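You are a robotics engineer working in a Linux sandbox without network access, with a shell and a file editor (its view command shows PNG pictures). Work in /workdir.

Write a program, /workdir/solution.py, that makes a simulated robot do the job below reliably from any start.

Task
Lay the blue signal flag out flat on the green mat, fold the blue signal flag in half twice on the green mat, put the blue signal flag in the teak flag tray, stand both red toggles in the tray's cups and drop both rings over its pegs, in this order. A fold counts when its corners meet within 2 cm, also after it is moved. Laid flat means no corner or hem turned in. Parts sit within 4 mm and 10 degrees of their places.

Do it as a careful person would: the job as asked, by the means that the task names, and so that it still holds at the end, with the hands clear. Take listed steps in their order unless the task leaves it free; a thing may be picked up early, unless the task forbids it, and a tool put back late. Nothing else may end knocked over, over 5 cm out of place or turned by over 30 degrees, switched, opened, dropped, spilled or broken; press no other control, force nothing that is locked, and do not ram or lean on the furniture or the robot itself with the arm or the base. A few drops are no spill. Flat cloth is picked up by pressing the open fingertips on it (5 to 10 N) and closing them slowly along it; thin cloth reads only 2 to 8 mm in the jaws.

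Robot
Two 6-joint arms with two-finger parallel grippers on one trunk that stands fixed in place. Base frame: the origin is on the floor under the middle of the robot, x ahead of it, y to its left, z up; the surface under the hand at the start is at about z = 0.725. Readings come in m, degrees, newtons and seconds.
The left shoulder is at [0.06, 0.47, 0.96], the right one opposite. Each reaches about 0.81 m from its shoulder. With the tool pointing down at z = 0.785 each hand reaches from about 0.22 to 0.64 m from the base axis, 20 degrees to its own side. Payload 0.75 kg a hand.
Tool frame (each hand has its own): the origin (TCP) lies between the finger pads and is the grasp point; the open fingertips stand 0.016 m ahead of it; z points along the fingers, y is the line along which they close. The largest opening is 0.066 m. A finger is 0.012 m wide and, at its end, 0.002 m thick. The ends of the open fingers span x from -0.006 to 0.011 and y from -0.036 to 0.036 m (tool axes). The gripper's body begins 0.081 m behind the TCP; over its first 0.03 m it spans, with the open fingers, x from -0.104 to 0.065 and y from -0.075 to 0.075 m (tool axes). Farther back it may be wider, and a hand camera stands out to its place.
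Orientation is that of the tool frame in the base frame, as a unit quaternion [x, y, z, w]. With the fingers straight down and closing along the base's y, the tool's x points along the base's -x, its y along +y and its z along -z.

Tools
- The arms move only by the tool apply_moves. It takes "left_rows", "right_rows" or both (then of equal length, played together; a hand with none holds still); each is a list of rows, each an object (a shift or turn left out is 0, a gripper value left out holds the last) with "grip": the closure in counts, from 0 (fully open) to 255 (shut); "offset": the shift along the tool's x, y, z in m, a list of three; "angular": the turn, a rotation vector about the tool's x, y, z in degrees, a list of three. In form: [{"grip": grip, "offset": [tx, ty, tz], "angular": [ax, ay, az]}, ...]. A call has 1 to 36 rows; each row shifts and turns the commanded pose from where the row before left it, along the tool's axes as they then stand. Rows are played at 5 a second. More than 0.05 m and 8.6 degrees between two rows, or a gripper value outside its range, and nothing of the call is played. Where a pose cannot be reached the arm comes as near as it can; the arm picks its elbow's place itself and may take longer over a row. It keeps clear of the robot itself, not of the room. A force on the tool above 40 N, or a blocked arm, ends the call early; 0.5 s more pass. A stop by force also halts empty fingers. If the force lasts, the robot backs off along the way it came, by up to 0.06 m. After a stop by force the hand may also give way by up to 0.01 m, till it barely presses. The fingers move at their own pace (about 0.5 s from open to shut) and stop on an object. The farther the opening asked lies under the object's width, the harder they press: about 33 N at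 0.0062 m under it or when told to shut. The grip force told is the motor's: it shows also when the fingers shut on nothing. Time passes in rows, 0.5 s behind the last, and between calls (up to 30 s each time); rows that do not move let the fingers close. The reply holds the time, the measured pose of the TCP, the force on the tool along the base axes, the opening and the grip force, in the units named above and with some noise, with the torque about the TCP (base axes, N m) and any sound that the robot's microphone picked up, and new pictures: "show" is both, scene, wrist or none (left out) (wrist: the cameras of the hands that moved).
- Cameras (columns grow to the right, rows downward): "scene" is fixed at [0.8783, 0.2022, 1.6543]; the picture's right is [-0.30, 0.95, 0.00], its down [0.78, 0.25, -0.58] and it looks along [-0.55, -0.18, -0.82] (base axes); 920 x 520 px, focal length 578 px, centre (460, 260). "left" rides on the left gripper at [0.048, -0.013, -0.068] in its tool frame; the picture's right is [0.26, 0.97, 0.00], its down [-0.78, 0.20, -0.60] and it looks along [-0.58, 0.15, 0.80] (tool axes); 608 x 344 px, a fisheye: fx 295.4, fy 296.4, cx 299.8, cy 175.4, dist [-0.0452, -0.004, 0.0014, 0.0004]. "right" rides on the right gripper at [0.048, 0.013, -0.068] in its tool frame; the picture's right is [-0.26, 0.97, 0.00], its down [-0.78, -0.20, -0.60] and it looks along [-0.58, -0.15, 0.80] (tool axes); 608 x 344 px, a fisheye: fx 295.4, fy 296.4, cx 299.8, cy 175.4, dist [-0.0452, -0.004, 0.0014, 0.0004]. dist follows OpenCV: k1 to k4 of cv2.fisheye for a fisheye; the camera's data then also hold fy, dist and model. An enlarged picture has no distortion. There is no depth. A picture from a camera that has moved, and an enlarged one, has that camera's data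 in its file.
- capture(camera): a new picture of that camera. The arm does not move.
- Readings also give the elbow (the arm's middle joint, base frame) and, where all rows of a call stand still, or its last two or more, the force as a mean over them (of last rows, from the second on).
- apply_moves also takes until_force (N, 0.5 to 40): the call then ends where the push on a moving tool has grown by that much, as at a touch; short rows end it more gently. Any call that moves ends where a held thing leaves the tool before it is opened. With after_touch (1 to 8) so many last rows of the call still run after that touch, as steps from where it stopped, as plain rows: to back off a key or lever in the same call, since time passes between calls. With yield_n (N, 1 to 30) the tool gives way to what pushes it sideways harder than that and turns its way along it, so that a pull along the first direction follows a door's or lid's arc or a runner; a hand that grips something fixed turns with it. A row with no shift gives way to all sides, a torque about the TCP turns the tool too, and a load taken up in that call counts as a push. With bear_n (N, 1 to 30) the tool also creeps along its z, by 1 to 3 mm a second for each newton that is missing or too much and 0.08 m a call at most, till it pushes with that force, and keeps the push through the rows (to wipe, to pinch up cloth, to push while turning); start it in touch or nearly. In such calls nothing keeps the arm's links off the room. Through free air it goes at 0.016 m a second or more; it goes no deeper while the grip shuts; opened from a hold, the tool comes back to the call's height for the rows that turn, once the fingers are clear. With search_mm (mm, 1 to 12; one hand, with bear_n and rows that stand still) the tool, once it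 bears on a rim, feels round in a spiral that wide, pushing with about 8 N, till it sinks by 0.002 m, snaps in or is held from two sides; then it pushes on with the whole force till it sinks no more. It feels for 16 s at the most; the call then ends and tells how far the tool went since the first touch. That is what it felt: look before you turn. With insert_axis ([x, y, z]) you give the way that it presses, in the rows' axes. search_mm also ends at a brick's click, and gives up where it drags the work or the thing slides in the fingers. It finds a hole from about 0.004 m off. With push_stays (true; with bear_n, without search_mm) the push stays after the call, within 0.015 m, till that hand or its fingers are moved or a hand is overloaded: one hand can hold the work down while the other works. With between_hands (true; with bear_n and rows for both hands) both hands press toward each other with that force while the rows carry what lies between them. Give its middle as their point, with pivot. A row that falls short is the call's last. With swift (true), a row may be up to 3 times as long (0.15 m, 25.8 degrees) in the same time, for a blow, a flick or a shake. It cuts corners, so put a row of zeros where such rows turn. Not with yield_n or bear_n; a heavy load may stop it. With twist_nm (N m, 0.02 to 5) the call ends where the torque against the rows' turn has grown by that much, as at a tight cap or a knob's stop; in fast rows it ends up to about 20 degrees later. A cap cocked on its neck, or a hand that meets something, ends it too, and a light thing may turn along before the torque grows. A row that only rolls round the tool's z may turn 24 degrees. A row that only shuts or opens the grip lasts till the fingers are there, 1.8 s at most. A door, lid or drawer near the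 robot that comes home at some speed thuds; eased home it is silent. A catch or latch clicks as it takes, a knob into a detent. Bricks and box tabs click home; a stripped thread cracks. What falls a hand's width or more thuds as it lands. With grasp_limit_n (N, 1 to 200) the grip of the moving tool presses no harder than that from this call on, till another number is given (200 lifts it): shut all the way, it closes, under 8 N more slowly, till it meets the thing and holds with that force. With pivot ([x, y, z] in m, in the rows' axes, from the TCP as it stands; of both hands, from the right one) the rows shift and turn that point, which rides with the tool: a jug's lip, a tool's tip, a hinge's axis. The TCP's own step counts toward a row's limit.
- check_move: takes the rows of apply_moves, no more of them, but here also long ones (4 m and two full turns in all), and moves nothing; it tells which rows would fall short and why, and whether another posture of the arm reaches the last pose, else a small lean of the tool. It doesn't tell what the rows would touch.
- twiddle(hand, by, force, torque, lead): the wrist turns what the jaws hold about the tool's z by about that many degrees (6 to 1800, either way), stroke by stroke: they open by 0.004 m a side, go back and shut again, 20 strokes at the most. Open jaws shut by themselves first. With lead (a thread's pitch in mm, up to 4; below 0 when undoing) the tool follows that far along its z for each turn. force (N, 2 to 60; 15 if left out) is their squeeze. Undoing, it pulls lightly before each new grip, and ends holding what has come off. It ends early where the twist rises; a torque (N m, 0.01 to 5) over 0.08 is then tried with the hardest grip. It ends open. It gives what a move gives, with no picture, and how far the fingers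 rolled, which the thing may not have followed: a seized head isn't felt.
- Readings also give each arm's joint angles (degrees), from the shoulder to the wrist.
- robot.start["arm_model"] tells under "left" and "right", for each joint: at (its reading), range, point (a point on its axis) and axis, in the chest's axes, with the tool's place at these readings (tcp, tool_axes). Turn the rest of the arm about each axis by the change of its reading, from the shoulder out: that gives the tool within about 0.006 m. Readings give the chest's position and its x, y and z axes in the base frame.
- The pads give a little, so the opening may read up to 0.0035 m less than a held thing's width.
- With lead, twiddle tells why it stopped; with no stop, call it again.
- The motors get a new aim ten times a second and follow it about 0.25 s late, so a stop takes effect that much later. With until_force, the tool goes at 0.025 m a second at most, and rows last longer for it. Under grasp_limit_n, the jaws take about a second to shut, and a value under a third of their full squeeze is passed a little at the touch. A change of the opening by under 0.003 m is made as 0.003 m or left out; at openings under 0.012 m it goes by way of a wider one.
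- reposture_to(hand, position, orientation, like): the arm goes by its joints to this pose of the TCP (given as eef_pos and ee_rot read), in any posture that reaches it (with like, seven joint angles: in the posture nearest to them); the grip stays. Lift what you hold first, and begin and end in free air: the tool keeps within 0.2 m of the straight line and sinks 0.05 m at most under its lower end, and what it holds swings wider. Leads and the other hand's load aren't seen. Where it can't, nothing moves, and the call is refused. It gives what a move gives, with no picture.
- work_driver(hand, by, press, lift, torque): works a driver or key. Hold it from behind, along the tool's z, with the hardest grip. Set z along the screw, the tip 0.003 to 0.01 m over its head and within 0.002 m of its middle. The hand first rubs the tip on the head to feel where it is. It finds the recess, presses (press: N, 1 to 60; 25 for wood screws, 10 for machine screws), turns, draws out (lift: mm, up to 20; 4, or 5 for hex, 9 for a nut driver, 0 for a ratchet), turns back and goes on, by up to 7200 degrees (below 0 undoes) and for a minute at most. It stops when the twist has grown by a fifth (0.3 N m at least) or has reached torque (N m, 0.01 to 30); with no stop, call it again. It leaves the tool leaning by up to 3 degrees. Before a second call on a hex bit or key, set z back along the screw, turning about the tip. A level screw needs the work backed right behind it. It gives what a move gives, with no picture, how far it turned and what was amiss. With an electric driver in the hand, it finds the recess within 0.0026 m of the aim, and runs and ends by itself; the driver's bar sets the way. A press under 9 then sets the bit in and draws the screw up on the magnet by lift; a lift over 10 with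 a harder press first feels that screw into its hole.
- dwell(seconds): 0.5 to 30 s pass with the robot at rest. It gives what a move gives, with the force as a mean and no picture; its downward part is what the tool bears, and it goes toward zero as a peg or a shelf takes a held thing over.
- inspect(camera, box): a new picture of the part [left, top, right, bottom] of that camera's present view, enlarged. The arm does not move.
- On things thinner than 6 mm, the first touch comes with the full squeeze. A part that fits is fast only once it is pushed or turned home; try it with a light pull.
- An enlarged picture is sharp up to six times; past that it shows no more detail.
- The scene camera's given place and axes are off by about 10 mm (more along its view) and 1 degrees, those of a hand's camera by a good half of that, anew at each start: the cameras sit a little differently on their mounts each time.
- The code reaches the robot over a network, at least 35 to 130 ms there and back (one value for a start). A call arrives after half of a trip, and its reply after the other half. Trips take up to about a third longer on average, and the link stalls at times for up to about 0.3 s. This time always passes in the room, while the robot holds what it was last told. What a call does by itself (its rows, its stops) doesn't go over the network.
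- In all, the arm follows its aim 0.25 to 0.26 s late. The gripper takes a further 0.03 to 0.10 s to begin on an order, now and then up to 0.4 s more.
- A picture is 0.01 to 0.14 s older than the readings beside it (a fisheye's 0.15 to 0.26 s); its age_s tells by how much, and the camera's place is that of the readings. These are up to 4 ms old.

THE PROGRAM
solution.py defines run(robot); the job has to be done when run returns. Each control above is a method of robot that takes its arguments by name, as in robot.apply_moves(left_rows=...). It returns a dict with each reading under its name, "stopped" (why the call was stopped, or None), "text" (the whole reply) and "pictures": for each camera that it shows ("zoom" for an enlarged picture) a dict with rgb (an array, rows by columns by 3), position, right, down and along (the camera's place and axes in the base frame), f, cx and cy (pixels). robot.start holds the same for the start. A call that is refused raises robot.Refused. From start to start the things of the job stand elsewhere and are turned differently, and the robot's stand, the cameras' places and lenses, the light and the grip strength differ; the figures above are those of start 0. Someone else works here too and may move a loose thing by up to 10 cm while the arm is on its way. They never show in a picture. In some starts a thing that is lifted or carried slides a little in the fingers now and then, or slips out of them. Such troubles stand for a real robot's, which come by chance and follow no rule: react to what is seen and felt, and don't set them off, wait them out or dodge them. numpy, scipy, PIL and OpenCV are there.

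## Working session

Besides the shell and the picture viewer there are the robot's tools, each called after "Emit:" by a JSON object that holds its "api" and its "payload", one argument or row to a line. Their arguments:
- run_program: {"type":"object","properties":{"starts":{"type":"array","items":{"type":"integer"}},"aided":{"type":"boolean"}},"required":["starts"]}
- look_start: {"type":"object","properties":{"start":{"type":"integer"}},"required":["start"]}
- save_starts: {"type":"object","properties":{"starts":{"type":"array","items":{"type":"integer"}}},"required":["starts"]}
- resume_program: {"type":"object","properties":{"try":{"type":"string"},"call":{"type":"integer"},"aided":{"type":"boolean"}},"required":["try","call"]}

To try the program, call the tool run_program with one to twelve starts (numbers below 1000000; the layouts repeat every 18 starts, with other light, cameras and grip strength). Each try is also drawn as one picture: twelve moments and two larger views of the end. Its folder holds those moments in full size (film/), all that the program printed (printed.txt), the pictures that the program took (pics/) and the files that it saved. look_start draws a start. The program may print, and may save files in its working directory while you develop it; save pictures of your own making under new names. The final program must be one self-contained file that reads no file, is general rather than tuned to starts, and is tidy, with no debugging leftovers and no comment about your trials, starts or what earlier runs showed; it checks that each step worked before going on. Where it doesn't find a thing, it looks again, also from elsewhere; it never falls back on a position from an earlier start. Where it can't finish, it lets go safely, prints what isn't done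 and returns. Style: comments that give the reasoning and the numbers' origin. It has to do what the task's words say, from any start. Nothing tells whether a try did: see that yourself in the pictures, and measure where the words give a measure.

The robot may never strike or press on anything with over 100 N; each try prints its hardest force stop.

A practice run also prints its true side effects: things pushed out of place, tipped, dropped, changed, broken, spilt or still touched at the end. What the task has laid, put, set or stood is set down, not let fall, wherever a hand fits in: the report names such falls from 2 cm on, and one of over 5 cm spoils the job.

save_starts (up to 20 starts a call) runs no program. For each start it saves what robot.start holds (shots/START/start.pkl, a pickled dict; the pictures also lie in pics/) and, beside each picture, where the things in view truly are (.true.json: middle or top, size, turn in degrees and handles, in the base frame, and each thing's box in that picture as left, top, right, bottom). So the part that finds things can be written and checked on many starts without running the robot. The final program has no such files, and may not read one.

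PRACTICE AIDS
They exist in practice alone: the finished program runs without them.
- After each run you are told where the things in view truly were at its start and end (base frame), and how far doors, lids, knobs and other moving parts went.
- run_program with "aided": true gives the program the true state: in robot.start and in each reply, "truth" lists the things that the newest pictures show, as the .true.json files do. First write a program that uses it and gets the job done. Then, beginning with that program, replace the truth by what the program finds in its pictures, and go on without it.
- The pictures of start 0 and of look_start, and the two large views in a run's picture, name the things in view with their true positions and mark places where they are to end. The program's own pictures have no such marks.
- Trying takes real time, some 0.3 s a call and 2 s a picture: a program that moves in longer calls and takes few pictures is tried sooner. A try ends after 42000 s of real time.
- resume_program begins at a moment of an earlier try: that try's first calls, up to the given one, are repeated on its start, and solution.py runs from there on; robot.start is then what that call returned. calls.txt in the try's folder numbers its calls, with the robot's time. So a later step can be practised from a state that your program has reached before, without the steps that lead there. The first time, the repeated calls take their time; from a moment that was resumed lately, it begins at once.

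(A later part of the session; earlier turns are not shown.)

```bash
cd /workdir; for r in 033 034; do for s in 216 217 218 219 220 221 222 223 224 228 230 232; do echo "== $r $s"; cut -c1-150 runs/${r}_start$s/log.txt | grep -E "^(mode|Q (hang|FOLD2|near|far)|TROUBLE)"; done; done; sed -n 1,90p dev/y7.py
```

```text
== 033 216
mode mode=0 bias=0.008 o2=0 f2=9.0 run2=0.09 o3=0.064 y3=0 carry=0.06 final=0.3
TROUBLE fold 1
== 033 217
mode mode=45 bias=0.004 o2=0.04 f2=9.0 run2=0.06 o3=0.064 y3=0 carry=0.12 final=0.31140376100480327
Q hang    t103 MAX 96 at [602,-215] [[26,-30,117],[-28,16,90],[-46,4,100],[48,11,116]] open 0.12 top 0.943 w0.0 w1.7 
Q FOLD2   t119 MAX 65 at [438,-180] [[12,-28,3],[-3,35,0],[-19,7,0],[9,-15,12]] open 0.23 top 0.756 w16.0 w65.8 
== 033 218
mode mode=0 bias=0.01 o2=0 f2=9.0 run2=0.09 o3=0.05 y3=0 carry=0.06 final=0.3
Q hang    t99 MAX 84 at [562,218] [[-4,13,99],[6,4,97],[40,-1,74],[-42,-17,79]] open 0.12 top 0.944 w1.8 w0.0 
Q FOLD2   t112 MAX 32 at [424,220] [[-11,11,0],[-8,3,2],[14,-9,2],[4,-4,0]] open 0.25 top 0.756 w15.5 w66.0 
== 033 219
mode mode=90 bias=0.004 o2=0.036 f2=9.0 run2=0.06 o3=0.05 y3=0 carry=0.12 final=0.3
Q hang    t114 MAX 130 at [503,-117] [[37,-12,2],[-32,-32,0],[-32,-14,43],[27,57,74]] open 0.2 top 0.941 w0.0 w1.5 
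Q FOLD2   t126 MAX 114 at [457,-107] [[62,-16,1],[-6,-40,0],[-37,-8,3],[-18,64,1]] open 0.29 top 0.766 w16.1 w66.0 
== 033 220
mode mode=45 bias=0.004 o2=0.04 f2=9.0 run2=0.09 o3=0.064 y3=0 carry=0.06 final=0.3
Q hang    t96 MAX 95 at [611,-215] [[19,-21,114],[-13,18,68],[-49,2,90],[43,2,112]] open 0.12 top 0.945 w0.0 w1.8 
Q FOLD2   t109 MAX 63 at [424,-188] [[-9,-24,4],[20,32,1],[-4,9,0],[-9,-19,12]] open 0.23 top 0.763 w16.0 w66.0 
== 033 221
mode mode=0 bias=0.01 o2=0 f2=9.0 run2=0.06 o3=0.064 y3=0 carry=0.12 final=0.3
Q hang    t95 MAX 327 at [474,-37] [[17,158,3],[6,-156,0],[-14,-164,0],[-9,163,14]] open 0.44 top 0.753 w0.0 w0.0 
Q FOLD2   t108 MAX 327 at [474,-37] [[17,158,3],[6,-156,0],[-14,-164,0],[-9,163,14]] open 0.44 top 0.753 w16.0 w65.9 
== 033 222
mode mode=90 bias=0.004 o2=0.036 f2=9.0 run2=0.09 o3=0.05 y3=0 carry=0.06 final=0.3
Q hang    t114 MAX 221 at [574,-147] [[94,-76,0],[-85,53,0],[31,-45,64],[-39,69,87]] open 0.19 top 0.946 w0.0 w1.5 
Q FOLD2   t125 MAX 221 at [455,-133] [[93,-79,0],[-8,32,0],[-30,-37,2],[-56,84,11]] open 0.32 top 0.759 w16.0 w65.7 
== 033 223
mode mode=0 bias=0.008 o2=0 f2=9.0 run2=0.06 o3=0.05 y3=0 carry=0.12 final=0.3
Q hang    t92 MAX 56 at [615,206] [[14,10,107],[4,1,93],[12,-22,68],[-30,10,73]] open 0.1 top 0.944 w1.6 w0.0 
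Q FOLD2   t105 MAX 48 at [430,208] [[-21,20,0],[6,-5,1],[8,-18,4],[7,3,0]] open 0.26 top 0.75 w16.4 w65.6 
== 033 224
mode mode=0 bias=0.01 o2=0 f2=9.0 run2=0.09 o3=0.064 y3=-0.03 carry=0.06 final=0.3
Q hang    t102 MAX 61 at [612,-227] [[5,-14,91],[0,-2,97],[-28,-3,52],[23,19,78]] open 0.12 top 0.939 w0.0 w1.8 
Q FOLD2   t119 MAX 36 at [427,-219] [[-5,-13,4],[-18,-1,0],[17,5,5],[7,9,12]] open 0.24 top 0.765 w16.0 w65.5 
== 033 228
mode mode=90 bias=0.004 o2=0.036 f2=9.0 run2=0.06 o3=0.064 y3=-0.03 carry=0.12 final=0.3
Q hang    t104 MAX 256 at [556,111] [[-49,115,2],[19,-132,0],[19,60,32],[12,-44,72]] open 0.24 top 0.928 w1.4 w0.0 
Q FOLD2   t116 MAX 270 at [444,106] [[-19,131,2],[39,-133,0],[8,53,6],[-28,-52,5]] open 0.28 top 0.771 w15.8 w66.0 
== 033 230
mode mode=0 bias=0.008 o2=0 f2=9.0 run2=0.09 o3=0.05 y3=-0.03 carry=0.06 final=0.31403143166059466
Q hang    t116 MAX 337 at [461,-60] [[18,158,3],[-17,-157,0],[-3,-169,0],[2,168,13]] open 0.42 top 0.761 w0.0 w0.0 
Q FOLD2   t128 MAX 337 at [461,-59] [[18,159,3],[-17,-157,0],[-3,-169,0],[2,168,13]] open 0.42 top 0.76 w16.3 w66.0 
== 033 232
mode mode=45 bias=0.004 o2=0.04 f2=9.0 run2=0.06 o3=0.05 y3=-0.03 carry=0.12 final=0.3
TROUBLE the flag does not lie flat
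== 034 216
mode mode=45 o2=0.04 depth=0.022 lean=8 f2=9.0 run2=0.08 pull=0.0 o3=0.064 y3=0 carry=0.06 final=0.3
Q near    t113 MAX 376 at [416,-19] [[13,189,2],[-20,-183,0],[-14,-186,0],[23,179,11]] open 0.43 top 0.745 w0.0 w65.8 
TROUBLE no near pinch
== 034 217
mode mode=58 o2=0.036 depth=0.032 lean=30 f2=9.0 run2=0.08 pull=0.0 o3=0.064 y3=0 carry=0.06 final=0.31140376100480327
Q near    t114 MAX 352 at [409,-27] [[0,175,21],[-4,-176,0],[0,-172,0],[4,173,27]] open 0.39 top 0.761 w2.0 w65.8 
Q hang    t150 MAX 138 at [611,-115] [[50,-31,94],[-44,31,37],[-64,23,48],[58,-24,93]] open 0.1 top 0.95 w2.0 w1.7 
Q FOLD2   t161 MAX 69 at [457,-117] [[-5,-29,19],[14,36,6],[-5,18,0],[-4,-24,25]] open 0.24 top 0.751 w15.7 w65.5 
== 034 218
mode mode=35 o2=0.044 depth=0.022 lean=8 f2=9.0 run2=0.08 pull=0.0 o3=0.05 y3=0 carry=0.06 final=0.3
Q near    t102 MAX 365 at [414,35] [[-12,183,2],[6,-182,0],[9,-177,10],[-4,176,10]] open 0.43 top 0.744 w65.8 w0.0 
TROUBLE no near pinch
== 034 219
mode mode=45 o2=0.04 depth=0.032 lean=30 f2=9.0 run2=0.08 pull=0.0 o3=0.05 y3=0 carry=0.12 final=0.3
Q near    t88 MAX 355 at [416,-32] [[4,179,3],[-4,-176,0],[4,-176,0],[-4,174,9]] open 0.43 top 0.75 w2.5 w65.7 
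Q hang    t110 MAX 104 at [571,-107] [[-3,-35,66],[-23,34,28],[-28,20,29],[54,-19,73]] open 0.08 top 0.944 w2.2 w1.5 
Q FOLD2   t122 MAX 62 at [450,-104] [[-17,-32,5],[10,25,2],[9,6,4],[-3,2,16]] open 0.24 top 0.755 w16.4 w66.0 
== 034 220
mode mode=58 o2=0.036 depth=0.022 lean=8 f2=9.0 run2=0.08 pull=0.0 o3=0.064 y3=0 carry=0.12 final=0.3
Q near    t127 MAX 368 at [400,-30] [[13,183,3],[-12,-174,0],[-12,-184,0],[12,175,11]] open 0.42 top 0.747 w2.0 w65.8 
Q hang    t151 MAX 72 at [573,-25] [[-9,2,0],[-4,30,27],[-3,5,27],[17,-38,15]] open 0.12 top 0.944 w2.0 w31.0 
Q FOLD2   t162 MAX 87 at [472,-43] [[18,5,0],[-17,39,0],[-9,-2,11],[9,-43,2]] open 0.23 top 0.755 w16.0 w66.0 
== 034 221
mode mode=35 o2=0.044 depth=0.032 lean=30 f2=9.0 run2=0.08 pull=0.0 o3=0.064 y3=0 carry=0.12 final=0.3
Q near    t94 MAX 364 at [409,-29] [[-6,182,3],[2,-182,0],[6,-181,0],[-4,181,10]] open 0.41 top 0.746 w0.0 w65.9 
TROUBLE no near pinch
== 034 222
mode mode=45 o2=0.04 depth=0.022 lean=8 f2=9.0 run2=0.08 pull=0.008 o3=0.05 y3=0 carry=0.06 final=0.3
Q near    t94 MAX 361 at [416,-33] [[9,178,2],[-23,-170,0],[7,-184,0],[6,176,14]] open 0.44 top 0.747 w1.9 w66.1 
Q hang    t130 MAX 96 at [434,-39] [[-17,26,15],[-33,31,31],[-2,-45,32],[51,-12,48]] open 0.12 top 0.953 w1.9 w1.1 
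Q FOLD2   t144 MAX 176 at [474,-57] [[-2,11,0],[-29,24,10],[-51,-75,0],[81,41,9]] open 0.22 top 0.814 w15.6 w66.1 
== 034 223
mode mode=58 o2=0.036 depth=0.032 lean=30 f2=9.0 run2=0.08 pull=0.008 o3=0.05 y3=0 carry=0.06 final=0.3
Q near    t92 MAX 353 at [421,36] [[2,175,21],[14,-177,0],[0,-170,1],[-15,173,14]] open 0.44 top 0.747 w66.0 w1.8 
Q hang    t115 MAX 83 at [556,125] [[-38,-2,49],[22,15,50],[44,2,55],[-28,-15,46]] open 0.07 top 0.939 w1.6 w1.8 
Q FOLD2   t128 MAX 28 at [450,107] [[-7,14,0],[8,3,1],[5,-9,10],[-6,-8,0]] open 0.22 top 0.749 w16.0 w65.8 
== 034 224
mode mode=35 o2=0.044 depth=0.022 lean=8 f2=9.0 run2=0.08 pull=0.008 o3=0.064 y3=0 carry=0.06 final=0.3
Q near    t107 MAX 357 at [409,-43] [[2,179,6],[5,-172,6],[0,-178,10],[-6,171,13]] open 0.41 top 0.763 w2.0 w66.0 
Q hang    t130 MAX 97 at [455,-102] [[33,-2,52],[-36,-21,62],[-39,-15,42],[42,37,57]] open 0.09 top 0.948 w2.0 w1.8 
Q FOLD2   t140 MAX 188 at [502,-88] [[58,-10,4],[-40,-5,0],[-99,-6,36],[83,22,0]] open 0.18 top 0.8 w15.8 w66.0 
== 034 228
mode mode=45 o2=0.04 depth=0.032 lean=30 f2=9.0 run2=0.08 pull=0.008 o3=0.064 y3=0 carry=0.12 final=0.3
Q near    t122 MAX 359 at [419,50] [[-9,180,3],[6,-170,0],[-1,-179,0],[3,169,9]] open 0.42 top 0.768 w66.0 w2.0 
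TROUBLE no far pinch
== 034 230
mode mode=58 o2=0.036 depth=0.022 lean=8 f2=9.0 run2=0.08 pull=0.008 o3=0.05 y3=0 carry=0.12 final=0.31403143166059466
Q near    t102 MAX 381 at [440,-61] [[2,191,4],[-8,-187,0],[-2,-190,0],[10,185,11]] open 0.42 top 0.743 w0.0 w65.9 
TROUBLE no near pinch
== 034 232
mode mode=35 o2=0.044 depth=0.032 lean=30 f2=9.0 run2=0.08 pull=0.008 o3=0.05 y3=0 carry=0.12 final=0.3
Q near    t97 MAX 362 at [414,73] [[3,181,4],[-5,-175,0],[-7,-181,0],[8,175,9]] open 0.43 top 0.749 w65.6 w1.9 
Q hang    t140 MAX 140 at [566,53] [[-4,-59,0],[13,-65,15],[22,62,53],[-30,61,58]] open 0.11 top 0.948 w1.6 w1.8 
Q FOLD2   t153 MAX 155 at [473,47] [[37,-61,0],[19,-65,7],[-16,54,0],[-40,73,0]] open 0.28 top 0.766 w16.1 w65.7 
def toe_at(point, R):
    return frame(R, np.asarray(point, float) - R @ [0.0085, 0, TIP])

def far_hem(rig, arm, point, tag):
    view = rig.look(arm); dbg('keep', rig, tag, view)
    dbg('keep', rig, tag + 'z', rig.close_up(arm, view, [point + [x, y, 0] for x in (-0.03, 0.015) for y in (-0.04, 0.04)]))
    hem = Border(view, point, 0.06, 0.0005).hem(point - LEFT * 0.05, LEFT, AHEAD, 0.1, 0.015)
    return None if hem is None else hem[0] + hem[1] * 0.05

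def shape(rig, tag):
    C = true_corners(rig); f = truth(rig)[0]; D = np.linalg.norm(C[:, None] - C, axis=2) * 1000; m = C.mean(0) * [1, 1, 0] + TABLE * UP
    log(f"Q {tag:7s} t{rig.reply['t']:.0f} MAX {D.max():.0f} at {mm(m[:2])} {mm(C - m)} open {f['lies_open']} top {f['top_z']}".replace(', ', ','), *[f"w{a.width*1000:.1f}" for a in rig.arms], (rig.reply['stopped'] or '')[:60])

def least(values, good):
    for v in values:
        if good(v): break
    return v

def pat(rig, corners):
    for ids in ((0, 1), (3, 2)):
        goals = {}
        for arm, i in zip(rig.arms, ids):
            p = corners[i].spot(0.009, 0.009); out = arm.outward(p)
            goals[arm] = tips_at(p, attitude(out, least(range(0, 45, 3), lambda l: arm.stretch(tips_at(p + UP * 0.04, attitude(out, l))) < REACH - 0.01)))
        rig.travel(lifted(goals, 0.03), 0.04, jaws={a: 0.004 for a in goals})
        rig.move({a: resting(T) for a, T in goals.items()}, 0.05, push={a: -5 * UP for a in goals}, rest=1); let_up(rig, list(goals))
    rig.look(rig.scene); rig.hold(rig.arms, 1, show='scene'); log('   pat', mm(true_corners(rig)[:, 2] - TABLE))

def aimed(rig, arm, T, force, opening, clear):
    aim = T
    for attempt in range(3):
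        press(rig, {arm: aim}, force, {arm: opening}, 0.0012, clear)
        miss = (tips_of(arm.pose) - tips_of(T)) * [1, 1, 0]; log('   miss', arm.name[0], (miss[:2] * 1000).round(1))
        if attempt == 2 or np.abs(miss).max() < 0.0032: return
        aim = shifted(aim, -0.6 * miss); rig.run({arm: [arm.joints] * 2}, push={arm: -UP}); rig.move({arm: shifted(arm.pose, UP * 0.008)}, 0.04)

def fold2(rig, far):
    near = rig.left if far is rig.right else rig.right; arms = [near, far]; o = 0.044; mode = TUNE['mode']; o2 = TUNE['o2']
    C = true_corners(rig); y = C[:, 1].mean() - 0.001
    N = tips_at([C[:, 0].mean() - 0.141 + TUNE['depth'], y, TABLE], attitude(0, TUNE['lean']))
    rig.travel({far: lookout(far, at([C[:, 0].mean() - 0.06, y], TABLE), 0.33, -far.side * 70, 35)}, 0.08, jaws={far: JAW}); rig.travel({near: shifted(N, UP * 0.05)}, 0.08, jaws={near: o}, rest=2)
    log('   gap watch', mm(hand_gap(far.pose, N))); dbg('wrist', rig, 'edge', near)
    aimed(rig, near, N, TUNE['f2'], o, 0.022); dbg('wrist', rig, 'edgedown', near)
    pinch(rig, {near: N}, TUNE['f2'], o); rig.hold([near], 1, show='both'); dbg('wrist', rig, 'nshut', near); dbg('wrist', rig, 'nshut', far); shape(rig, 'near')
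    if near.width < 0.0005: raise Trouble('no near pinch')
    C = true_corners(rig); A, B = (C[0] + C[3]) / 2, (C[1] + C[2]) / 2; out = unit(np.cross(A - B, UP))
    hem = at((A + B) / 2 + out * np.sqrt(max(0, 0.189 ** 2 - np.sum((A - B) ** 2) / 4)), TABLE) - LEFT * 0.001
    def far_pose(hem, lean):
        R = attitude(-far.side * mode, lean); way = unit(R[:, 1] * [1, 1, 0]) * -np.sign(R[0, 1])
        return dipped(tips_at(hem + AHEAD * (0.005 + way[0] * o2 / 2), R), -way, 0.0006, o2), way
    lf = least(range(0, 30, 2), lambda l: far.stretch(shifted(far_pose(hem, l)[0], UP * 0.04)) < REACH - 0.004); F, way = far_pose(hem, lf)
    p = tips_of(near.pose); leaning = lambda l: resting(tips_at(at(p, TABLE + 0.002), attitude(0, l)))
    ln = least(range(TUNE['lean'], 46, 2), lambda l: hand_gap(leaning(l), shifted(F, way * o2 / 2)) > 0.014)
    rig.run({near: [near.joints]}, push={near: -UP}); rig.move({near: leaning(ln)}, 0.05)
    rig.travel({far: shifted(F, UP * 0.04)}, 0.1, jaws={far: o2}, rest=2)
    view = rig.look(far); dbg('keep', rig, 'hem', view); P = Border(view, hem, 0.05, 0.0005); P = P.points[(P.normals[:, 0] > 0.8) & (np.abs(P.points[:, 1] - hem[1]) < 0.025)]
    log('   hem', mm(hem[:2]), None if len(P) < 10 else mm(np.median(P[:, 0]) + 0.002 - hem[0]), 'leans', ln, lf, 'gap', mm(hand_gap(near.pose, F)), 'plat', mm(platform_gap(near.pose)))
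    if len(P) >= 10: hem[0] = np.median(P[:, 0]) + 0.002; F, way = far_pose(hem, lf)
    aimed(rig, far, F, TUNE['f2'], o2, 0.012); stroke(rig, {far: F}, TUNE['f2'], {far: [[o2]]}); dbg('wrist', rig, 'down', far)
    rig.move({far: tips_at(tips_of(far.pose) + way * (o2 - 0.004) / 2, F[:3, :3])}, 0.014, push={far: -TUNE['f2'] * UP}, jaws={far: 0}, rest=2, show='wrist')
    dbg('wrist', rig, 'shut', far); shape(rig, 'pinched')
    if far.width < 0.0005: raise Trouble('no far pinch')
    mid = (tips_of(near.pose) + tips_of(far.pose)) / 2
    rel = {a: shifted(a.pose, -mid) for a in arms}
    d = tips_of(far.pose) - tips_of(near.pose); skew = bearing(d); log('   span', mm(d))
    rel = {a: shifted(T, unit(tips_of(T)) * TUNE['pull'] / 2) for a, T in rel.items()}
    s = far.side; l = (FLAG[1] - o) / 2; final = TUNE['final']; e = final + 0.02; D = l + TUNE['run2']
    def pair(x, y, h, yaw, tilt):
        P = frame(tilted(turn(UP * np.radians(s * yaw - skew * yaw / 90)), -AHEAD, tilt), [x, y, TABLE + h]); return {a: P @ rel[a] for a in arms}
    def path(P): return {a: [p[a] for p in P] for a in arms}
    rig.run({a: [a.joints] for a in arms}, push={a: -UP for a in arms})
    rig.move(path([pair(mid[0], mid[1], 0.03, 0, 0), pair(mid[0] - 0.01, mid[1], 0.09, 0, 0)]), 0.1, rest=1, show='both'); shape(rig, 'half'); snap2(rig, 'half', mid)
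    top = l + 0.035
    rig.move(path([pair(mid[0] - 0.02, s * 0.04, top, 10, 0), pair(0.42, s * 0.05, top, 45, 0), pair(0.47, s * 0.06, top, 90, 10), pair(e + D, s * 0.065, top, 90, 30)]), 0.12, rest=3, show='wrist'); shape(rig, 'hang'); snap2(rig, 'hang', [e + D, s * 0.06, 0])
    y1 = s * 0.04
    P = [pair(e + D * (1 - u), s * 0.065 + (y1 - s * 0.065) * u * 0.5, h, 90, t) for u, h, t in ((0.38, l - 0.005, 25), (0.745, 0.51 * l, 20), (0.89, 0.33 * l, 15), (0.97, 0.03, 10), (1, 0.016, 6))]
    rig.run({a: a.line(p, [1] * len(p)) for a, p in path(P).items()}, swift=True, free=False)
    end = pair(final, (y1 + s * 0.065) / 2, 0.008, 90, 0)
    rig.move(end, 0.06, show='wrist'); shape(rig, 'laid'); log('   plat', mm([platform_gap(a.pose) for a in arms]))
    rig.hold(arms, 2, jaws={a: 0.016 for a in arms})
    rig.move({a: shifted(T, -T[:3, 2] * 0.05) for a, T in end.items()}, 0.08)
    rig.travel({rig.left: resting_place(rig.left), rig.right: shifted(rig.right.pose, UP * 0.03 - LEFT * 0.03)}, 0.08)
    c = at([final + 0.06, (y1 + s * 0.065) / 2], TABLE)
    v = rig.peer({rig.right: lookout(rig.right, c, 0.26, 0)}, jaws={rig.right: JAW})[rig.right]; shape(rig, 'FOLD2'); dbg('keep', rig, 'FOLD2', v)
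    dbg('keep', rig, 'FOLD2z', rig.close_up(rig.right, v, [c + [x, y, 0] for x in (-0.12, 0.14) for y in (-0.1, 0.1)]))
    return c

def snap2(rig, tag, c):
    if 'sv' not in DEV: DEV['sv'] = rig.look(rig.scene)
    dbg('keep', rig, tag, rig.close_up(rig.scene, DEV['sv'], [[c[0] + x, c[1] + y, TABLE + z] for x in (-0.1, 0.1) for y in (-0.18, 0.18) for z in (0, 0.2)]))
```

```bash
cd /workdir; for r in 035 036 037 038 039; do for s in 216 217 218 219 220 221 222 223 224 228 230 232; do f=runs/${r}_start$s/log.txt; echo "$r $s $(grep -E '^mode' $f | cut -c6-120)"; grep -E "^(P FOLD1|Q (hang|FOLD2)|TROUBLE)" $f | sed 's/open.*//; s/ at \[[-0-9, ]*\]//; s/t[0-9]* //; s/ \[[-0-9]*, [-0-9]*\] 0\..*//' | tr '\n' ' ' | tr -s ' ' | cut -c1-230; echo; done; done
```

```text
035 216 o2=0.044 depth=0.022 lean=25 lean2=25 f2=9.0 run2=0.07 swift=True
P FOLD1 L short/in/z [-4, 6] [4, 16] R [-2, 1] [0, 0] Q hang MAX 71 [[-7,13,44],[-27,-16,49],[18,-33,65],[18,37,64]] Q FOLD2 MAX 53 [[-11,13,9],[-26,2,0],[24,-16,1],[13,1,13]] 

035 217 o2=0.044 depth=0.03 lean=25 lean2=25 f2=9.0 run2=0.07 swift=True
P FOLD1 L short/in/z [1, 7] [3, 12] R [0, 0] [0, 1] Q hang MAX 78 [[-6,5,41],[-33,-4,46],[18,-39,62],[20,38,71]] Q FOLD2 MAX 136 [[-23,24,3],[-75,0,3],[39,-9,1],[60,-14,10]] 

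035 218 o2=0.06 depth=0.022 lean=25 lean2=0 f2=9.0 run2=0.07 swift=True
P FOLD1 L short/in/z [-2, 6] [3, 15] R [-4, 0] [0, 0] Q hang MAX 53 [[-15,1,39],[-18,-19,45],[31,-12,57],[2,31,51]] Q FOLD2 MAX 50 [[-15,-8,0],[-17,-6,1],[30,10,0],[3,3,2]] 

035 219 o2=0.044 depth=0.03 lean=25 lean2=0 f2=9.0 run2=0.07 swift=True
P FOLD1 L short/in/z [1, 8] [3, 11] R [6, -1] [0, 0] Q hang MAX 55 [[-2,1,47],[-10,-7,51],[0,-24,52],[11,29,63]] Q FOLD2 MAX 33 [[7,8,3],[-15,0,1],[-8,-6,0],[16,-2,13]] 

035 220 o2=0.044 depth=0.022 lean=25 lean2=25 f2=9.0 run2=0.07 swift=True
P FOLD1 L short/in/z [2, 6] [3, 10] R [0, -1] [0, 0] Q hang MAX 54 [[-6,-2,59],[-2,-3,64],[15,-22,73],[-7,26,74]] Q FOLD2 MAX 33 [[-2,8,6],[-10,4,4],[18,-12,1],[-7,0,11]] 

035 221 o2=0.06 depth=0.03 lean=25 lean2=25 f2=9.0 run2=0.07 swift=False
P FOLD1 L short/in/z [-3, 9] [3, 18] R [-4, 1] [0, 0] Q hang MAX 67 [[-17,8,59],[5,-5,69],[23,-31,76],[-11,27,70]] Q FOLD2 MAX 74 [[-15,21,3],[6,5,0],[23,-42,0],[-13,17,12]] 

035 222 o2=0.044 depth=0.022 lean=25 lean2=0 f2=9.0 run2=0.07 swift=True
P FOLD1 L short/in/z [2, 3] [3, 12] R [-6, 2] [0, 0] Q hang MAX 68 [[-3,6,46],[-15,-7,48],[14,-33,52],[3,34,59]] Q FOLD2 MAX 47 [[9,7,4],[-32,0,5],[9,-4,0],[14,-2,12]] 

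035 223 o2=0.044 depth=0.03 lean=25 lean2=0 f2=9.0 run2=0.07 swift=True
P FOLD1 L short/in/z [-4, 15] [2, 15] R [1, 2] [0, 1] Q hang MAX 53 [[-29,-14,53],[8,-5,62],[19,0,70],[2,20,73]] Q FOLD2 MAX 57 [[-27,-20,2],[1,-10,13],[25,1,10],[3,28,0]] 

035 224 o2=0.06 depth=0.022 lean=10 lean2=25 f2=9.0 run2=0.07 swift=True
P FOLD1 L short/in/z [3, 3] [3, 11] R [-7, 3] [0, 0] Q hang MAX 105 [[-6,35,65],[-4,-21,66],[26,-54,85],[-18,41,73]] Q FOLD2 MAX 50 [[0,12,3],[-16,6,1],[25,-23,3],[-8,6,15]] 

035 228 o2=0.044 depth=0.03 lean=10 lean2=25 f2=9.0 run2=0.07 swift=True
P FOLD1 L short/in/z [-5, 7] [2, 15] R [-17, -18] [0, 0] Q hang MAX 31 [[1,3,76],[-15,-5,96],[11,-14,83],[3,16,86]] Q FOLD2 MAX 26 [[0,-4,0],[-12,9,2],[10,-5,0],[3,0,0]] 

035 230 o2=0.044 depth=0.022 lean=10 lean2=0 f2=9.0 run2=0.07 swift=True
P FOLD1 L short/in/z [7, 5] [3, 13] R [1, 2] [0, 1] Q hang MAX 86 [[-5,4,37],[-42,-13,39],[22,-26,54],[25,36,62]] Q FOLD2 MAX 114 [[-5,16,3],[-64,-4,3],[20,-4,0],[50,-8,11]] 

035 232 o2=0.06 depth=0.03 lean=10 lean2=0 f2=9.0 run2=0.07 swift=False
P FOLD1 L short/in/z [-3, 8] [3, 13] R [-8, 1] [0, 0] Q hang MAX 68 [[4,9,70],[-12,-5,61],[-1,-33,59],[10,30,82]] Q FOLD2 MAX 149 [[6,-28,0],[-11,-26,0],[12,-46,0],[-7,102,3]] 

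036 216 o2=0.044 back=0.085 f2=9.0 run2=0.08 turn=180 ybias=0 carry=0.06
P FOLD1 L short/in/z [5, 5] [3, 11] R [-1, 1] [0, 0] Q hang MAX 132 [[-54,17,0],[-47,-15,5],[54,-41,50],[48,40,58]] Q FOLD2 MAX 159 [[56,13,0],[77,25,18],[-79,-2,0],[-55,-37,0]] 

036 217 o2=0.058 back=0.07 f2=9.0 run2=0.08 turn=180 ybias=0 carry=0.06
P FOLD1 L short/in/z [2, 9] [3, 14] R [3, -3] [0, 0] Q hang MAX 107 [[-41,-6,1],[-35,-6,5],[47,-37,52],[28,48,63]] Q FOLD2 MAX 134 [[50,13,0],[55,30,0],[-72,-13,0],[-34,-31,0]] 

036 218 o2=0.044 back=0.055 f2=9.0 run2=0.08 turn=180 ybias=0 carry=0.1
P FOLD1 L short/in/z [-4, 9] [2, 16] R [-2, -2] [0, 0] Q hang MAX 132 [[-24,71,0],[-21,-61,0],[31,-28,56],[13,19,57]] Q FOLD2 MAX 125 [[-23,-18,1],[70,46,0],[-39,-15,5],[-7,-13,11]] 

036 219 o2=0.058 back=0.085 f2=9.0 run2=0.08 turn=180 ybias=0 carry=0.1
P FOLD1 L short/in/z [5, 8] [3, 16] R [4, 0] [0, 1] Q hang MAX 68 [[3,-5,22],[-26,-6,14],[14,-28,35],[9,38,44]] Q FOLD2 MAX 127 [[29,37,0],[53,34,0],[-59,-4,0],[-25,-66,1]] 

036 220 o2=0.044 back=0.07 f2=9.0 run2=0.08 turn=180 ybias=0 carry=0.06
P FOLD1 L short/in/z [-4, 4] [3, 12] R [-6, 1] [0, 0] Q hang MAX 65 [[-14,-4,41],[-8,-5,45],[16,-27,56],[7,37,64]] Q FOLD2 MAX 28 [[8,-1,0],[9,10,0],[-17,-1,0],[-1,-8,0]] 

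036 221 o2=0.058 back=0.055 f2=9.0 run2=0.08 turn=180 ybias=0 carry=0.06
P FOLD1 L short/in/z [-11, 6] [3, 12] R [-12, 0] [0, 0] Q hang MAX 54 [[-3,6,44],[-17,0,58],[15,-29,70],[5,22,57]] Q FOLD2 MAX 38 [[7,16,8],[8,8,12],[-23,-3,6],[9,-20,0]] 

036 222 o2=0.044 back=0.085 f2=12.0 run2=0.08 turn=180 ybias=0 carry=0.1
P FOLD1 L short/in/z [2, 3] [3, 13] R [-1, 3] [0, 0] Q hang MAX 105 [[-37,-5,4],[-44,-11,13],[40,-12,50],[40,28,63]] Q FOLD2 MAX 135 [[54,35,0],[56,33,1],[-64,-12,0],[-47,-55,0]] 

036 223 o2=0.058 back=0.07 f2=12.0 run2=0.08 turn=180 ybias=0 carry=0.1
P FOLD1 L short/in/z [5, 3] [3, 12] R [-5, 3] [0, 0] Q hang MAX 75 [[-2,5,47],[-10,0,49],[20,-36,72],[-8,32,60]] Q FOLD2 MAX 30 [[3,3,0],[8,6,0],[-17,-10,3],[7,0,0]] 

036 224 o2=0.044 back=0.055 f2=12.0 run2=0.08 turn=0 ybias=0 carry=0.06
P FOLD1 L short/in/z [1, 8] [3, 12] R [1, -1] [0, 0] Q hang MAX 145 [[-54,48,0],[-9,-44,0],[42,-44,59],[22,40,60]] Q FOLD2 MAX 152 [[-91,52,8],[12,-16,9],[43,-20,4],[36,-14,21]] 

036 228 o2=0.058 back=0.085 f2=12.0 run2=0.08 turn=0 ybias=0 carry=0.06
P FOLD1 L short/in/z [-6, 6] [3, 15] R [-5, 1] [0, 0] Q hang MAX 56 [[2,-1,31],[-27,3,19],[8,-26,33],[17,25,45]] Q FOLD2 MAX 45 [[9,0,5],[-29,10,6],[8,-5,1],[13,-5,13]] 

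036 230 o2=0.044 back=0.07 f2=12.0 run2=0.08 turn=0 ybias=0 carry=0.1
P FOLD1 L short/in/z [-2, 7] [2, 12] R [-2, 0] [0, 0] Q hang MAX 124 [[-48,17,0],[-48,-18,9],[56,-22,54],[38,23,55]] Q FOLD2 MAX 147 [[-52,39,0],[-74,5,4],[70,-24,3],[57,-22,13]] 

036 232 o2=0.058 back=0.055 f2=12.0 run2=0.08 turn=0 ybias=0 carry=0.1
P FOLD1 L short/in/z [6, 5] [3, 15] R [-3, 4] [0, 0] Q hang MAX 68 [[6,11,55],[-7,4,45],[5,-41,60],[-4,27,61]] Q FOLD2 MAX 35 [[4,3,5],[-9,13,7],[11,-16,1],[-7,1,13]] 

037 216 o2=0.065 back=0.075 pre=None f2=10.0 run2=0.08 turn=180 ybias=0 carry=0.07 ov=0.05
P FOLD1 L short/in/z [6, 3] [3, 11] R [-6, 3] [0, 0] Q hang MAX 77 [[-5,7,44],[-7,-6,51],[23,-32,80],[-10,32,54]] Q FOLD2 MAX 53 [[3,12,0],[-1,6,1],[-27,-14,0],[25,-5,0]] 

037 217 o2=0.065 back=0.075 pre=0 f2=10.0 run2=0.08 turn=180 ybias=0 carry=0.07 ov=0.05
P FOLD1 L short/in/z [1, 7] [3, 14] R [7, -2] [0, 0] Q hang MAX 50 [[2,5,33],[-5,-8,42],[0,-24,49],[4,26,45]] Q FOLD2 MAX 30 [[-6,12,0],[11,5,2],[-1,2,2],[-4,-19,0]] 

037 218 o2=0.065 back=0.075 pre=0.05 f2=10.0 run2=0.08 turn=180 ybias=0 carry=0.07 ov=0.05
P FOLD1 L short/in/z [5, 4] [3, 12] R [-4, 1] [0, 0] Q hang MAX 85 [[-19,11,40],[14,-9,53],[24,-38,53],[-20,35,56]] Q FOLD2 MAX 31 [[16,3,0],[-8,2,0],[-15,5,0],[8,-10,0]] 

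037 219 o2=0.065 back=0.058 pre=None f2=10.0 run2=0.08 turn=180 ybias=0 carry=0.07 ov=0.05
P FOLD1 L short/in/z [-1, 4] [3, 12] R [-5, 2] [0, 0] Q hang MAX 84 [[-8,13,43],[2,-1,59],[13,-47,65],[-7,34,61]] Q FOLD2 MAX 55 [[14,19,0],[-7,10,0],[-17,6,0],[11,-36,0]] 

037 220 o2=0.065 back=0.058 pre=0 f2=10.0 run2=0.08 turn=180 ybias=0 carry=0.07 ov=0.05
P FOLD1 L short/in/z [7, 4] [3, 11] R [-5, 5] [0, 0] Q hang MAX 54 [[-2,6,55],[-4,4,47],[18,-27,60],[-12,18,62]] Q FOLD2 MAX 23 [[5,1,0],[5,8,0],[-16,-2,0],[7,-8,0]] 

037 221 o2=0.065 back=0.058 pre=0.05 f2=10.0 run2=0.08 turn=180 ybias=0 carry=0.07 ov=0.05
P FOLD1 L short/in/z [-96, -1] [0, 12] R [-240, 14] [19, 0] TROUBLE fold 1 

037 222 o2=0.065 back=0.075 pre=None f2=10.0 run2=0.08 turn=180 ybias=0 carry=0.07 ov=0.064
P FOLD1 L short/in/z [1, 18] [4, 11] R [-8, 2] [0, 0] Q hang MAX 55 [[6,13,43],[-3,-6,35],[10,-25,37],[-11,17,66]] Q FOLD2 MAX 30 [[0,-2,0],[4,11,0],[-11,8,0],[8,-16,0]] 

037 223 o2=0.065 back=0.075 pre=0 f2=10.0 run2=0.08 turn=180 ybias=0 carry=0.07 ov=0.064
P FOLD1 L short/in/z [4, 10] [3, 16] R [10, -1] [0, 1] Q hang MAX 112 [[-16,22,45],[19,-8,66],[21,-57,78],[-25,42,55]] Q FOLD2 MAX 31 [[-4,9,0],[-6,7,1],[-3,1,2],[13,-17,0]] 

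037 224 o2=0.065 back=0.075 pre=0.05 f2=10.0 run2=0.08 turn=180 ybias=0 carry=0.07 ov=0.064
P FOLD1 L short/in/z [4, 10] [3, 11] R [-1, 2] [0, 1] Q hang MAX 59 [[-10,7,51],[10,0,59],[16,-28,64],[-17,21,60]] Q FOLD2 MAX 48 [[-3,5,0],[-3,13,0],[-6,14,3],[11,-31,0]] 

037 228 o2=0.065 back=0.058 pre=None f2=10.0 run2=0.08 turn=180 ybias=0 carry=0.07 ov=0.064
P FOLD1 L short/in/z [7, 6] [4, 11] R [0, 1] [0, 1] Q hang MAX 58 [[-6,0,44],[4,-1,43],[11,-27,54],[-9,27,55]] Q FOLD2 MAX 17 [[9,2,0],[-4,5,0],[-8,1,0],[4,-8,0]] 

037 230 o2=0.065 back=0.058 pre=0 f2=10.0 run2=0.08 turn=180 ybias=0 carry=0.07 ov=0.064
P FOLD1 L short/in/z [-6, 6] [3, 13] R [-20, -17] [0, 0] Q hang MAX 42 [[-7,1,59],[-7,-4,77],[15,-18,60],[-3,19,70]] Q FOLD2 MAX 28 [[8,3,0],[7,-8,1],[-13,11,0],[-1,-5,0]] 

037 232 o2=0.065 back=0.058 pre=0.05 f2=10.0 run2=0.08 turn=180 ybias=0 carry=0.07 ov=0.064
P FOLD1 L short/in/z [-6, 7] [3, 13] R [-1, -2] [0, 0] Q hang MAX 65 [[-2,1,61],[-5,-3,64],[11,-31,65],[-5,32,72]] Q FOLD2 MAX 18 [[0,-3,0],[4,6,0],[-1,6,0],[-4,-10,0]] 

038 216 o2=0.065 back=0.058 f2=10.0 ybias=0 delta=-5
Q hang MAX 65 [[4,7,45],[-8,5,38],[5,-37,45],[0,26,60]] Q FOLD2 MAX 43 [[-14,15,0],[21,15,0],[-5,-8,21],[-1,-22,0]] 

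038 217 o2=0.065 back=0.058 f2=10.0 ybias=0 delta=0
Q hang MAX 65 [[1,3,43],[-15,7,32],[7,-36,43],[7,26,64]] Q FOLD2 MAX 49 [[-11,6,0],[17,18,0],[-8,4,18],[2,-29,2]] 

038 218 o2=0.065 back=0.058 f2=10.0 ybias=0 delta=5
Q hang MAX 71 [[14,-1,38],[-26,-5,33],[-5,-27,39],[17,33,71]] Q FOLD2 MAX 161 [[-65,16,0],[95,7,10],[-24,-6,12],[-5,-16,16]] 

038 219 o2=0.065 back=0.058 f2=10.0 ybias=0 delta=-5
Q hang MAX 80 [[-2,8,42],[2,1,44],[5,-44,53],[-4,35,64]] Q FOLD2 MAX 58 [[-3,22,0],[-6,22,1],[-20,-22,20],[29,-24,0]] 

038 220 o2=0.065 back=0.058 f2=10.0 ybias=0 delta=0
Q hang MAX 80 [[11,13,50],[0,4,46],[-8,-49,64],[-4,31,58]] Q FOLD2 MAX 120 [[26,8,1],[61,24,15],[-56,-2,8],[-29,-28,5]] 

038 221 o2=0.065 back=0.058 f2=10.0 ybias=0 delta=5
Q hang MAX 61 [[10,3,35],[-4,-1,49],[-10,-30,48],[4,29,54]] Q FOLD2 MAX 44 [[-15,14,7],[4,6,4],[8,6,5],[4,-26,0]] 

038 222 o2=0.065 back=0.058 f2=10.0 ybias=0 delta=-5
Q hang MAX 62 [[4,11,60],[-2,-1,41],[2,-32,44],[-5,22,73]] Q FOLD2 MAX 111 [[-23,6,0],[-12,29,0],[-15,26,7],[51,-62,0]] 

038 223 o2=0.065 back=0.058 f2=10.0 ybias=0 delta=0
Q hang MAX 82 [[3,16,41],[5,-20,48],[0,-38,50],[-9,43,56]] Q FOLD2 MAX 45 [[-15,10,0],[2,9,1],[9,10,0],[3,-30,8]] 

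038 224 o2=0.065 back=0.058 f2=10.0 ybias=0 delta=5
Q hang MAX 86 [[11,8,41],[-12,-1,53],[-4,-43,26],[5,35,61]] Q FOLD2 MAX 46 [[-10,10,0],[14,0,4],[4,-7,40],[-8,-2,0]] 

038 228 o2=0.065 back=0.058 f2=10.0 ybias=0 delta=-5
Q hang MAX 71 [[-3,4,42],[6,-14,60],[7,-29,65],[-10,40,61]] Q FOLD2 MAX 75 [[-15,22,0],[-6,12,1],[-12,3,1],[33,-36,2]] 

038 230 o2=0.065 back=0.058 f2=10.0 ybias=0 delta=0
Q hang MAX 56 [[-5,-1,51],[-7,-4,59],[18,-20,40],[-5,25,65]] Q FOLD2 MAX 99 [[9,33,0],[34,23,4],[-57,-15,11],[16,-42,3]] 

038 232 o2=0.065 back=0.058 f2=10.0 ybias=0 delta=5
Q hang MAX 78 [[-16,0,31],[20,-6,76],[19,-28,81],[-21,34,56]] Q FOLD2 MAX 197 [[46,-24,0],[84,51,23],[-92,-35,0],[-39,8,5]] 

039 216 back=0.045 swing=now kink=0
Q hang MAX 81 [[-8,15,51],[-4,-5,46],[19,-44,65],[-8,33,70]] Q FOLD2 MAX 46 [[2,2,13],[-17,16,6],[18,-13,1],[-2,-5,15]] 

039 217 back=0.06 swing=now kink=0
Q hang MAX 73 [[5,14,50],[-3,-9,37],[-3,-35,35],[1,30,68]] Q FOLD2 MAX 63 [[10,12,2],[-12,26,5],[-9,-37,0],[9,-1,15]] 

039 218 back=0.08 swing=now kink=0
Q hang MAX 53 [[-5,-4,37],[-6,1,27],[13,-24,42],[-1,28,49]] Q FOLD2 MAX 28 [[3,-2,5],[-10,15,8],[7,-3,1],[1,-9,17]] 

039 219 back=0.045 swing=fast kink=0
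Q hang MAX 66 [[-8,2,55],[-1,1,48],[13,-32,51],[-5,28,73]] Q FOLD2 MAX 20 [[-1,-2,6],[-8,8,6],[10,2,0],[-2,-7,12]] 

039 220 back=0.06 swing=fast kink=0
Q hang MAX 50 [[1,6,52],[-4,5,35],[10,-28,43],[-5,17,59]] Q FOLD2 MAX 21 [[3,-6,5],[-5,12,12],[8,3,0],[-6,-8,12]] 

039 221 back=0.08 swing=fast kink=0
Q hang MAX 59 [[-9,6,35],[-13,1,49],[22,-31,37],[-1,23,45]] Q FOLD2 MAX 38 [[-6,4,8],[-14,-9,2],[22,3,0],[-4,3,13]] 

039 222 back=0.045 swing=now kink=1
Q hang MAX 60 [[-2,5,63],[-7,11,44],[12,-35,56],[-5,19,76]] Q FOLD2 MAX 27 [[0,-5,4],[-7,14,12],[13,-2,3],[-5,-7,13]] 

039 223 back=0.06 swing=now kink=1
TROUBLE no pinch 

039 224 back=0.08 swing=now kink=1
Q hang MAX 55 [[1,11,45],[-11,2,28],[10,-32,32],[-2,18,51]] Q FOLD2 MAX 23 [[4,-5,4],[-11,8,11],[8,3,0],[0,-7,12]] 

039 228 back=0.045 swing=fast kink=1
TROUBLE fold 1 

039 230 back=0.06 swing=fast kink=1
TROUBLE the flag does nolie flat 

039 232 back=0.08 swing=fast kink=1
Q hang MAX 84 [[-8,12,35],[-3,8,47],[7,-52,72],[3,30,55]] Q FOLD2 MAX 62 [[-9,20,5],[-9,5,0],[24,-32,1],[-6,9,12]] 
```

```bash
cd /workdir; cat dev/z1.py; cat dev/zcommon.py; cat src/10_geom.py | grep -n "^def \|^class \|^[A-Z_]* =" 
```

```text
SWINGS = {  # travel, height, tilt; the first is the start
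 'now': [(0, 192, 30), (90, 152, 22), (176, 80, 8), (210, 52, 0), (229, 28, -6), (236, 16, -10)],
 'fast': [(0, 185, 30), (130, 122, 20), (225, 48, 2), (250, 20, -10)],
 'pre': [(100, 195, 22), (0, 195, 30), (128, 128, 20), (225, 48, 2), (250, 20, -10)],
 'glide': [(0, 172, 30), (110, 125, 22), (200, 60, 8), (250, 16, -10)],
}
def fold2(rig, mat, arm, plan):
    other = rig.left if arm is rig.right else rig.right; s = arm.side; o = TUNE['o2']
    C = true_corners(rig); y = C[:, 1].mean(); hem = at([C[:, 0].mean(), y], TABLE); yaw = bearing(C[0] + C[3] - C[1] - C[2]) - 90
    spot = hem - heading(yaw) * TUNE['back'] + LEFT * TUNE['ybias']; yaw += TUNE['delta']
    L = least(range(0, 30, 2), lambda l: arm.stretch(tips_at(spot + UP * 0.05, attitude(yaw, l))) < REACH - 0.005)
    N = tips_at(spot, attitude(yaw, L))
    rig.travel({other: resting_place(other), arm: shifted(N, UP * 0.06)}, 0.07, jaws={arm: o})
    aimed(rig, arm, N, TUNE['f2'], o, 0.022)
    pinch(rig, {arm: N}, TUNE['f2'], o)
    if arm.width < 0.0005: raise Trouble('no near pinch')
    l = (FLAG[1] - o) / 2; x0, y0 = tips_of(arm.pose)[:2]
    yend = mat.place[1] - 0.105 if s > 0 else -0.14; ystart = yend + 0.275; x1 = min(mat.place[0] - 0.03, 0.40)
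    def pose(x, y, h, yaw, tilt, lean=0):
        make = lambda t: tips_at([x, y, TABLE + h], tilted(attitude(yaw, lean), -LEFT, tilt - s * t))
        return make(least(range(0, 50, 2), lambda t: arm.stretch(make(t)) < REACH - 0.01))
    rig.run({arm: [arm.joints]}, push={arm: -UP})
    rig.move({arm: [pose(x0, y0, 0.02, yaw, 0, L), pose(x0, y0, 0.09, yaw, 0, L), pose(x0, y0, 0.15, yaw, 0, L / 2), pose(x0, y0, l + 0.045, yaw, 0)]}, 0.08, rest=2, show='wrist'); shape(rig, 'hang')
    now = 0
    for turn, name in plan:
        turned = -s * turn; S = SWINGS[name]
        if turned != now: rig.move({arm: [pose(x1, y0 + s * 0.06, l + 0.045, now + (turned - now) * u, 0) for u in (0.33, 0.67, 1)]}, 0.1); now = turned
        P = [pose(x1, ystart - d / 1000, h / 1000, turned, t) for d, h, t in S]
        rig.move({arm: [shifted(P[0], UP * 0.01), P[0]]}, 0.12, rest=4)
        if name == 'glide': rig.move({arm: P[1:]}, 0.1, free=False)
        else: rig.run({arm: arm.line(P[1:], [1] * (len(P) - 1))}, swift=True, free=False)
        end = pose(x1, yend, 0.008, turned, -22)
        rig.move({arm: end}, 0.06, show='wrist'); shape(rig, f'{name}{turn}')
        if (turn, name) != plan[-1]: rig.move({arm: [pose(x1, yend + 0.05, 0.08, turned, -10), pose(x1, yend + 0.14, l + 0.045, turned, 0)]}, 0.12)
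    rig.hold([arm], 2, jaws={arm: 0.016})
    rig.move({arm: shifted(end, -end[:3, 2] * 0.05)}, 0.08, show='wrist'); shape(rig, 'FOLD2')

@guarded
def run(robot):
    rig,mat=begin(robot); k=ORDER.index(START)
    TUNE.update(open1=0.044,f1=9.0,run=0.1,bias=(0.003,0.0075),o2=0.065,back=0.058,f2=10.0,ybias=0,delta=[-5,0,5][k%3])
    log('mode',*[f'{a}={b}' for a,b in TUNE.items()][4:])
    keeper=TrayKeeper(rig)
    rig.travel({arm: resting_place(arm) for arm in rig.arms})
    place=choose_place(rig,mat)
    keeper.find(); keeper.make_room(0.32,place[1]-FLAG[1]/2-0.012)
    corners=lay_flat(rig,mat,place)
    ends=fold1(rig,corners,place,0.33)
    if np.ptp(true_corners(rig)[:,0])>0.04: raise Trouble('fold 1')
    a=[(0,'fast'),(0,'pre')] if k%2 else [(0,'pre'),(0,'fast')]
    b=[(180,'pre'),(180,'fast'),(180,'now'),(180,'glide')] if k//2%2 else [(180,'fast'),(180,'pre'),(180,'glide'),(180,'now')]
    fold2(rig,mat,rig.right if mat.place[1]<0.02 else rig.left,a+b)
def intool(rig, tag, arm, ids):
    C = true_corners(rig)
    log('   T', tag, *[f"{i}:{mm(apply(inverse(arm.pose), C[i]) - [0, 0, TIP])}" for i in ids])

def pairs(rig, tag):
    rig.look(rig.scene) if not rig.reply.get('truth') else None
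    C = true_corners(rig); f = truth(rig)[0]
    log(f"P {tag:7s} t{rig.reply['t']:.0f} L short/in/z", mm([C[0,0]-C[3,0], C[0,1]-C[3,1]]), mm(C[[0,3],2]-TABLE), 'R', mm([C[1,0]-C[2,0], C[2,1]-C[1,1]]), mm(C[[1,2],2]-TABLE), 'at', mm(C[0,:2]), mm(C[1,:2]), f['lies_open'], f['top_z'])

def fold1(rig, corners, place, final):
    arms = left, right = rig.arms
    o, goals = TUNE['open1'], {}
    for arm, a, b in ((left, 0, 3), (right, 1, 2)):
        along = unit(corners[b].point - corners[a].point); inward = -arm.side * np.cross(UP, along)
        goals[arm] = tips_at((corners[a].point + corners[b].point) / 2 + inward * 0.016 + along * TUNE['bias'][a], attitude(bearing(inward), 5))
    rig.travel(lifted(goals, 0.04), 0.05, jaws={a: o for a in arms})
    press(rig, goals, TUNE['f1'], {a: o for a in arms}, 0.0012, 0.01); pinch(rig, goals, TUNE['f1'], o)
    rig.look(rig.scene); C = true_corners(rig)
    log('PINCH', *[f"{a.name[0]} w{a.width*1000:.1f} aim {mm(tips_of(a.pose)-tips_of(goals[a]))} d {mm([tips_of(a.pose)[0]-C[i,0], C[3-i,0]-tips_of(a.pose)[0]])}" for i, a in enumerate(arms)])
    if min(a.width for a in arms) < 0.0005: raise Trouble('no pinch')
    span = min(np.linalg.norm(tips_of(left.pose) - tips_of(right.pose)) + 0.003, FLAG[1] - 0.034)
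    l = (FLAG[0] - o) / 2; D = l + TUNE['run']; e = final + 0.03
    def hands(x, h, tilt):
        return {a: tips_at([x, place[1] + a.side * span / 2, TABLE + h], tilted(attitude(-a.side * 90, 5), -AHEAD, tilt)) for a in arms}
    def path(P): return {a: [p[a] for p in P] for a in arms}
    x0 = np.mean([tips_of(a.pose)[0] for a in arms])
    rig.run({a: [a.joints] for a in arms}, push={a: -UP for a in arms})
    rig.move(path([lifted({a: a.pose for a in arms}, 0.03), hands(x0, l + 0.03, 0), hands(e + D, l + 0.03, 25)]), 0.12, rest=3)
    P = [hands(e + D * (1 - s), h, t) for s, h, t in ((0.38, l - 0.005, 22), (0.745, 0.51 * l, 18), (0.89, 0.33 * l, 14), (0.97, 0.025, 10), (1, 0.014, 6))]
    rig.run({a: a.line(p, [1] * len(p)) for a, p in path(P).items()}, swift=True, free=False)
    log('   plat', mm([platform_gap(a.pose) for a in arms]), rig.reply['stopped'] or '')
    end = hands(final, 0.006, -22)
    rig.move(end, 0.06)
    rig.hold(arms, 2, jaws={a: 0.014 for a in arms})
    rig.move({a: shifted(T, -T[:3, 2] * 0.04) for a, T in end.items()}, 0.08, show='wrist'); pairs(rig, 'free')
    return {a: Corner([final + l - 0.011, place[1] + a.side * FLAG[1] / 2], -AHEAD, -a.side * LEFT) for a in arms}


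def shape(rig, tag):
    C = true_corners(rig); f = truth(rig)[0]; D = np.linalg.norm(C[:, None] - C, axis=2) * 1000; m = C.mean(0) * [1, 1, 0] + TABLE * UP
    log(f"Q {tag:7s} t{rig.reply['t']:.0f} MAX {D.max():.0f} at {mm(m[:2])} {mm(C - m)} open {f['lies_open']} top {f['top_z']}".replace(', ', ','), *[f"w{a.width*1000:.1f}" for a in rig.arms], (rig.reply['stopped'] or '')[:60])

def least(values, good):
    for v in values:
        if good(v): break
    return v

def aimed(rig, arm, T, force, opening, clear):
    aim = T
    for attempt in range(3):
        press(rig, {arm: aim}, force, {arm: opening}, 0.0012, clear)
        miss = (tips_of(arm.pose) - tips_of(T)) * [1, 1, 0]; log('   miss', arm.name[0], (miss[:2] * 1000).round(1), round(wrapped(bearing(arm.pose[:3,1])-bearing(T[:3,1])),1))
        if attempt == 2 or (abs(miss[1]) < 0.0025 and abs(miss[0]) < 0.005): return
        aim = shifted(aim, -0.6 * miss); rig.run({arm: [arm.joints] * 2}, push={arm: -UP}); rig.move({arm: shifted(arm.pose, UP * 0.015)}, 0.04)
ORDER=[216,217,218,219,220,221,222,223,224,228,230,232]
3:def unit(v):
8:def turn(rotvec):
12:def rotvec(R):
16:def frame(R, p):
22:def inverse(T):
26:def apply(T, points):
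30:def nudge(six):
35:def shifted(T, shift):
39:def lifted(poses, height):
43:def between(A, B, s):
49:def heading(degrees):
54:def bearing(v):
58:def wrapped(degrees, period=360.0):
62:def first_good(values, good):
67:def at(xy, z):
71:def attitude(yaw, lean=0.0, roll=0.0):
80:def tips_at(point, R):
85:def tips_of(T):
91:class View:
140:class Plan:
160:def sample(image, pixels):
168:def smooth(rgb, sigma=1.0):
172:def edges(grey, least):
184:def blobs(mask, least=1):
191:def disc(radius):
195:def opened(mask, radius):
199:def closed(mask, radius):
203:def grown(mask, radius):
207:def channels(rgb):
212:def is_green(rgb):
217:def is_blue(rgb):
222:def is_red(rgb):
227:def is_wood(rgb):
```

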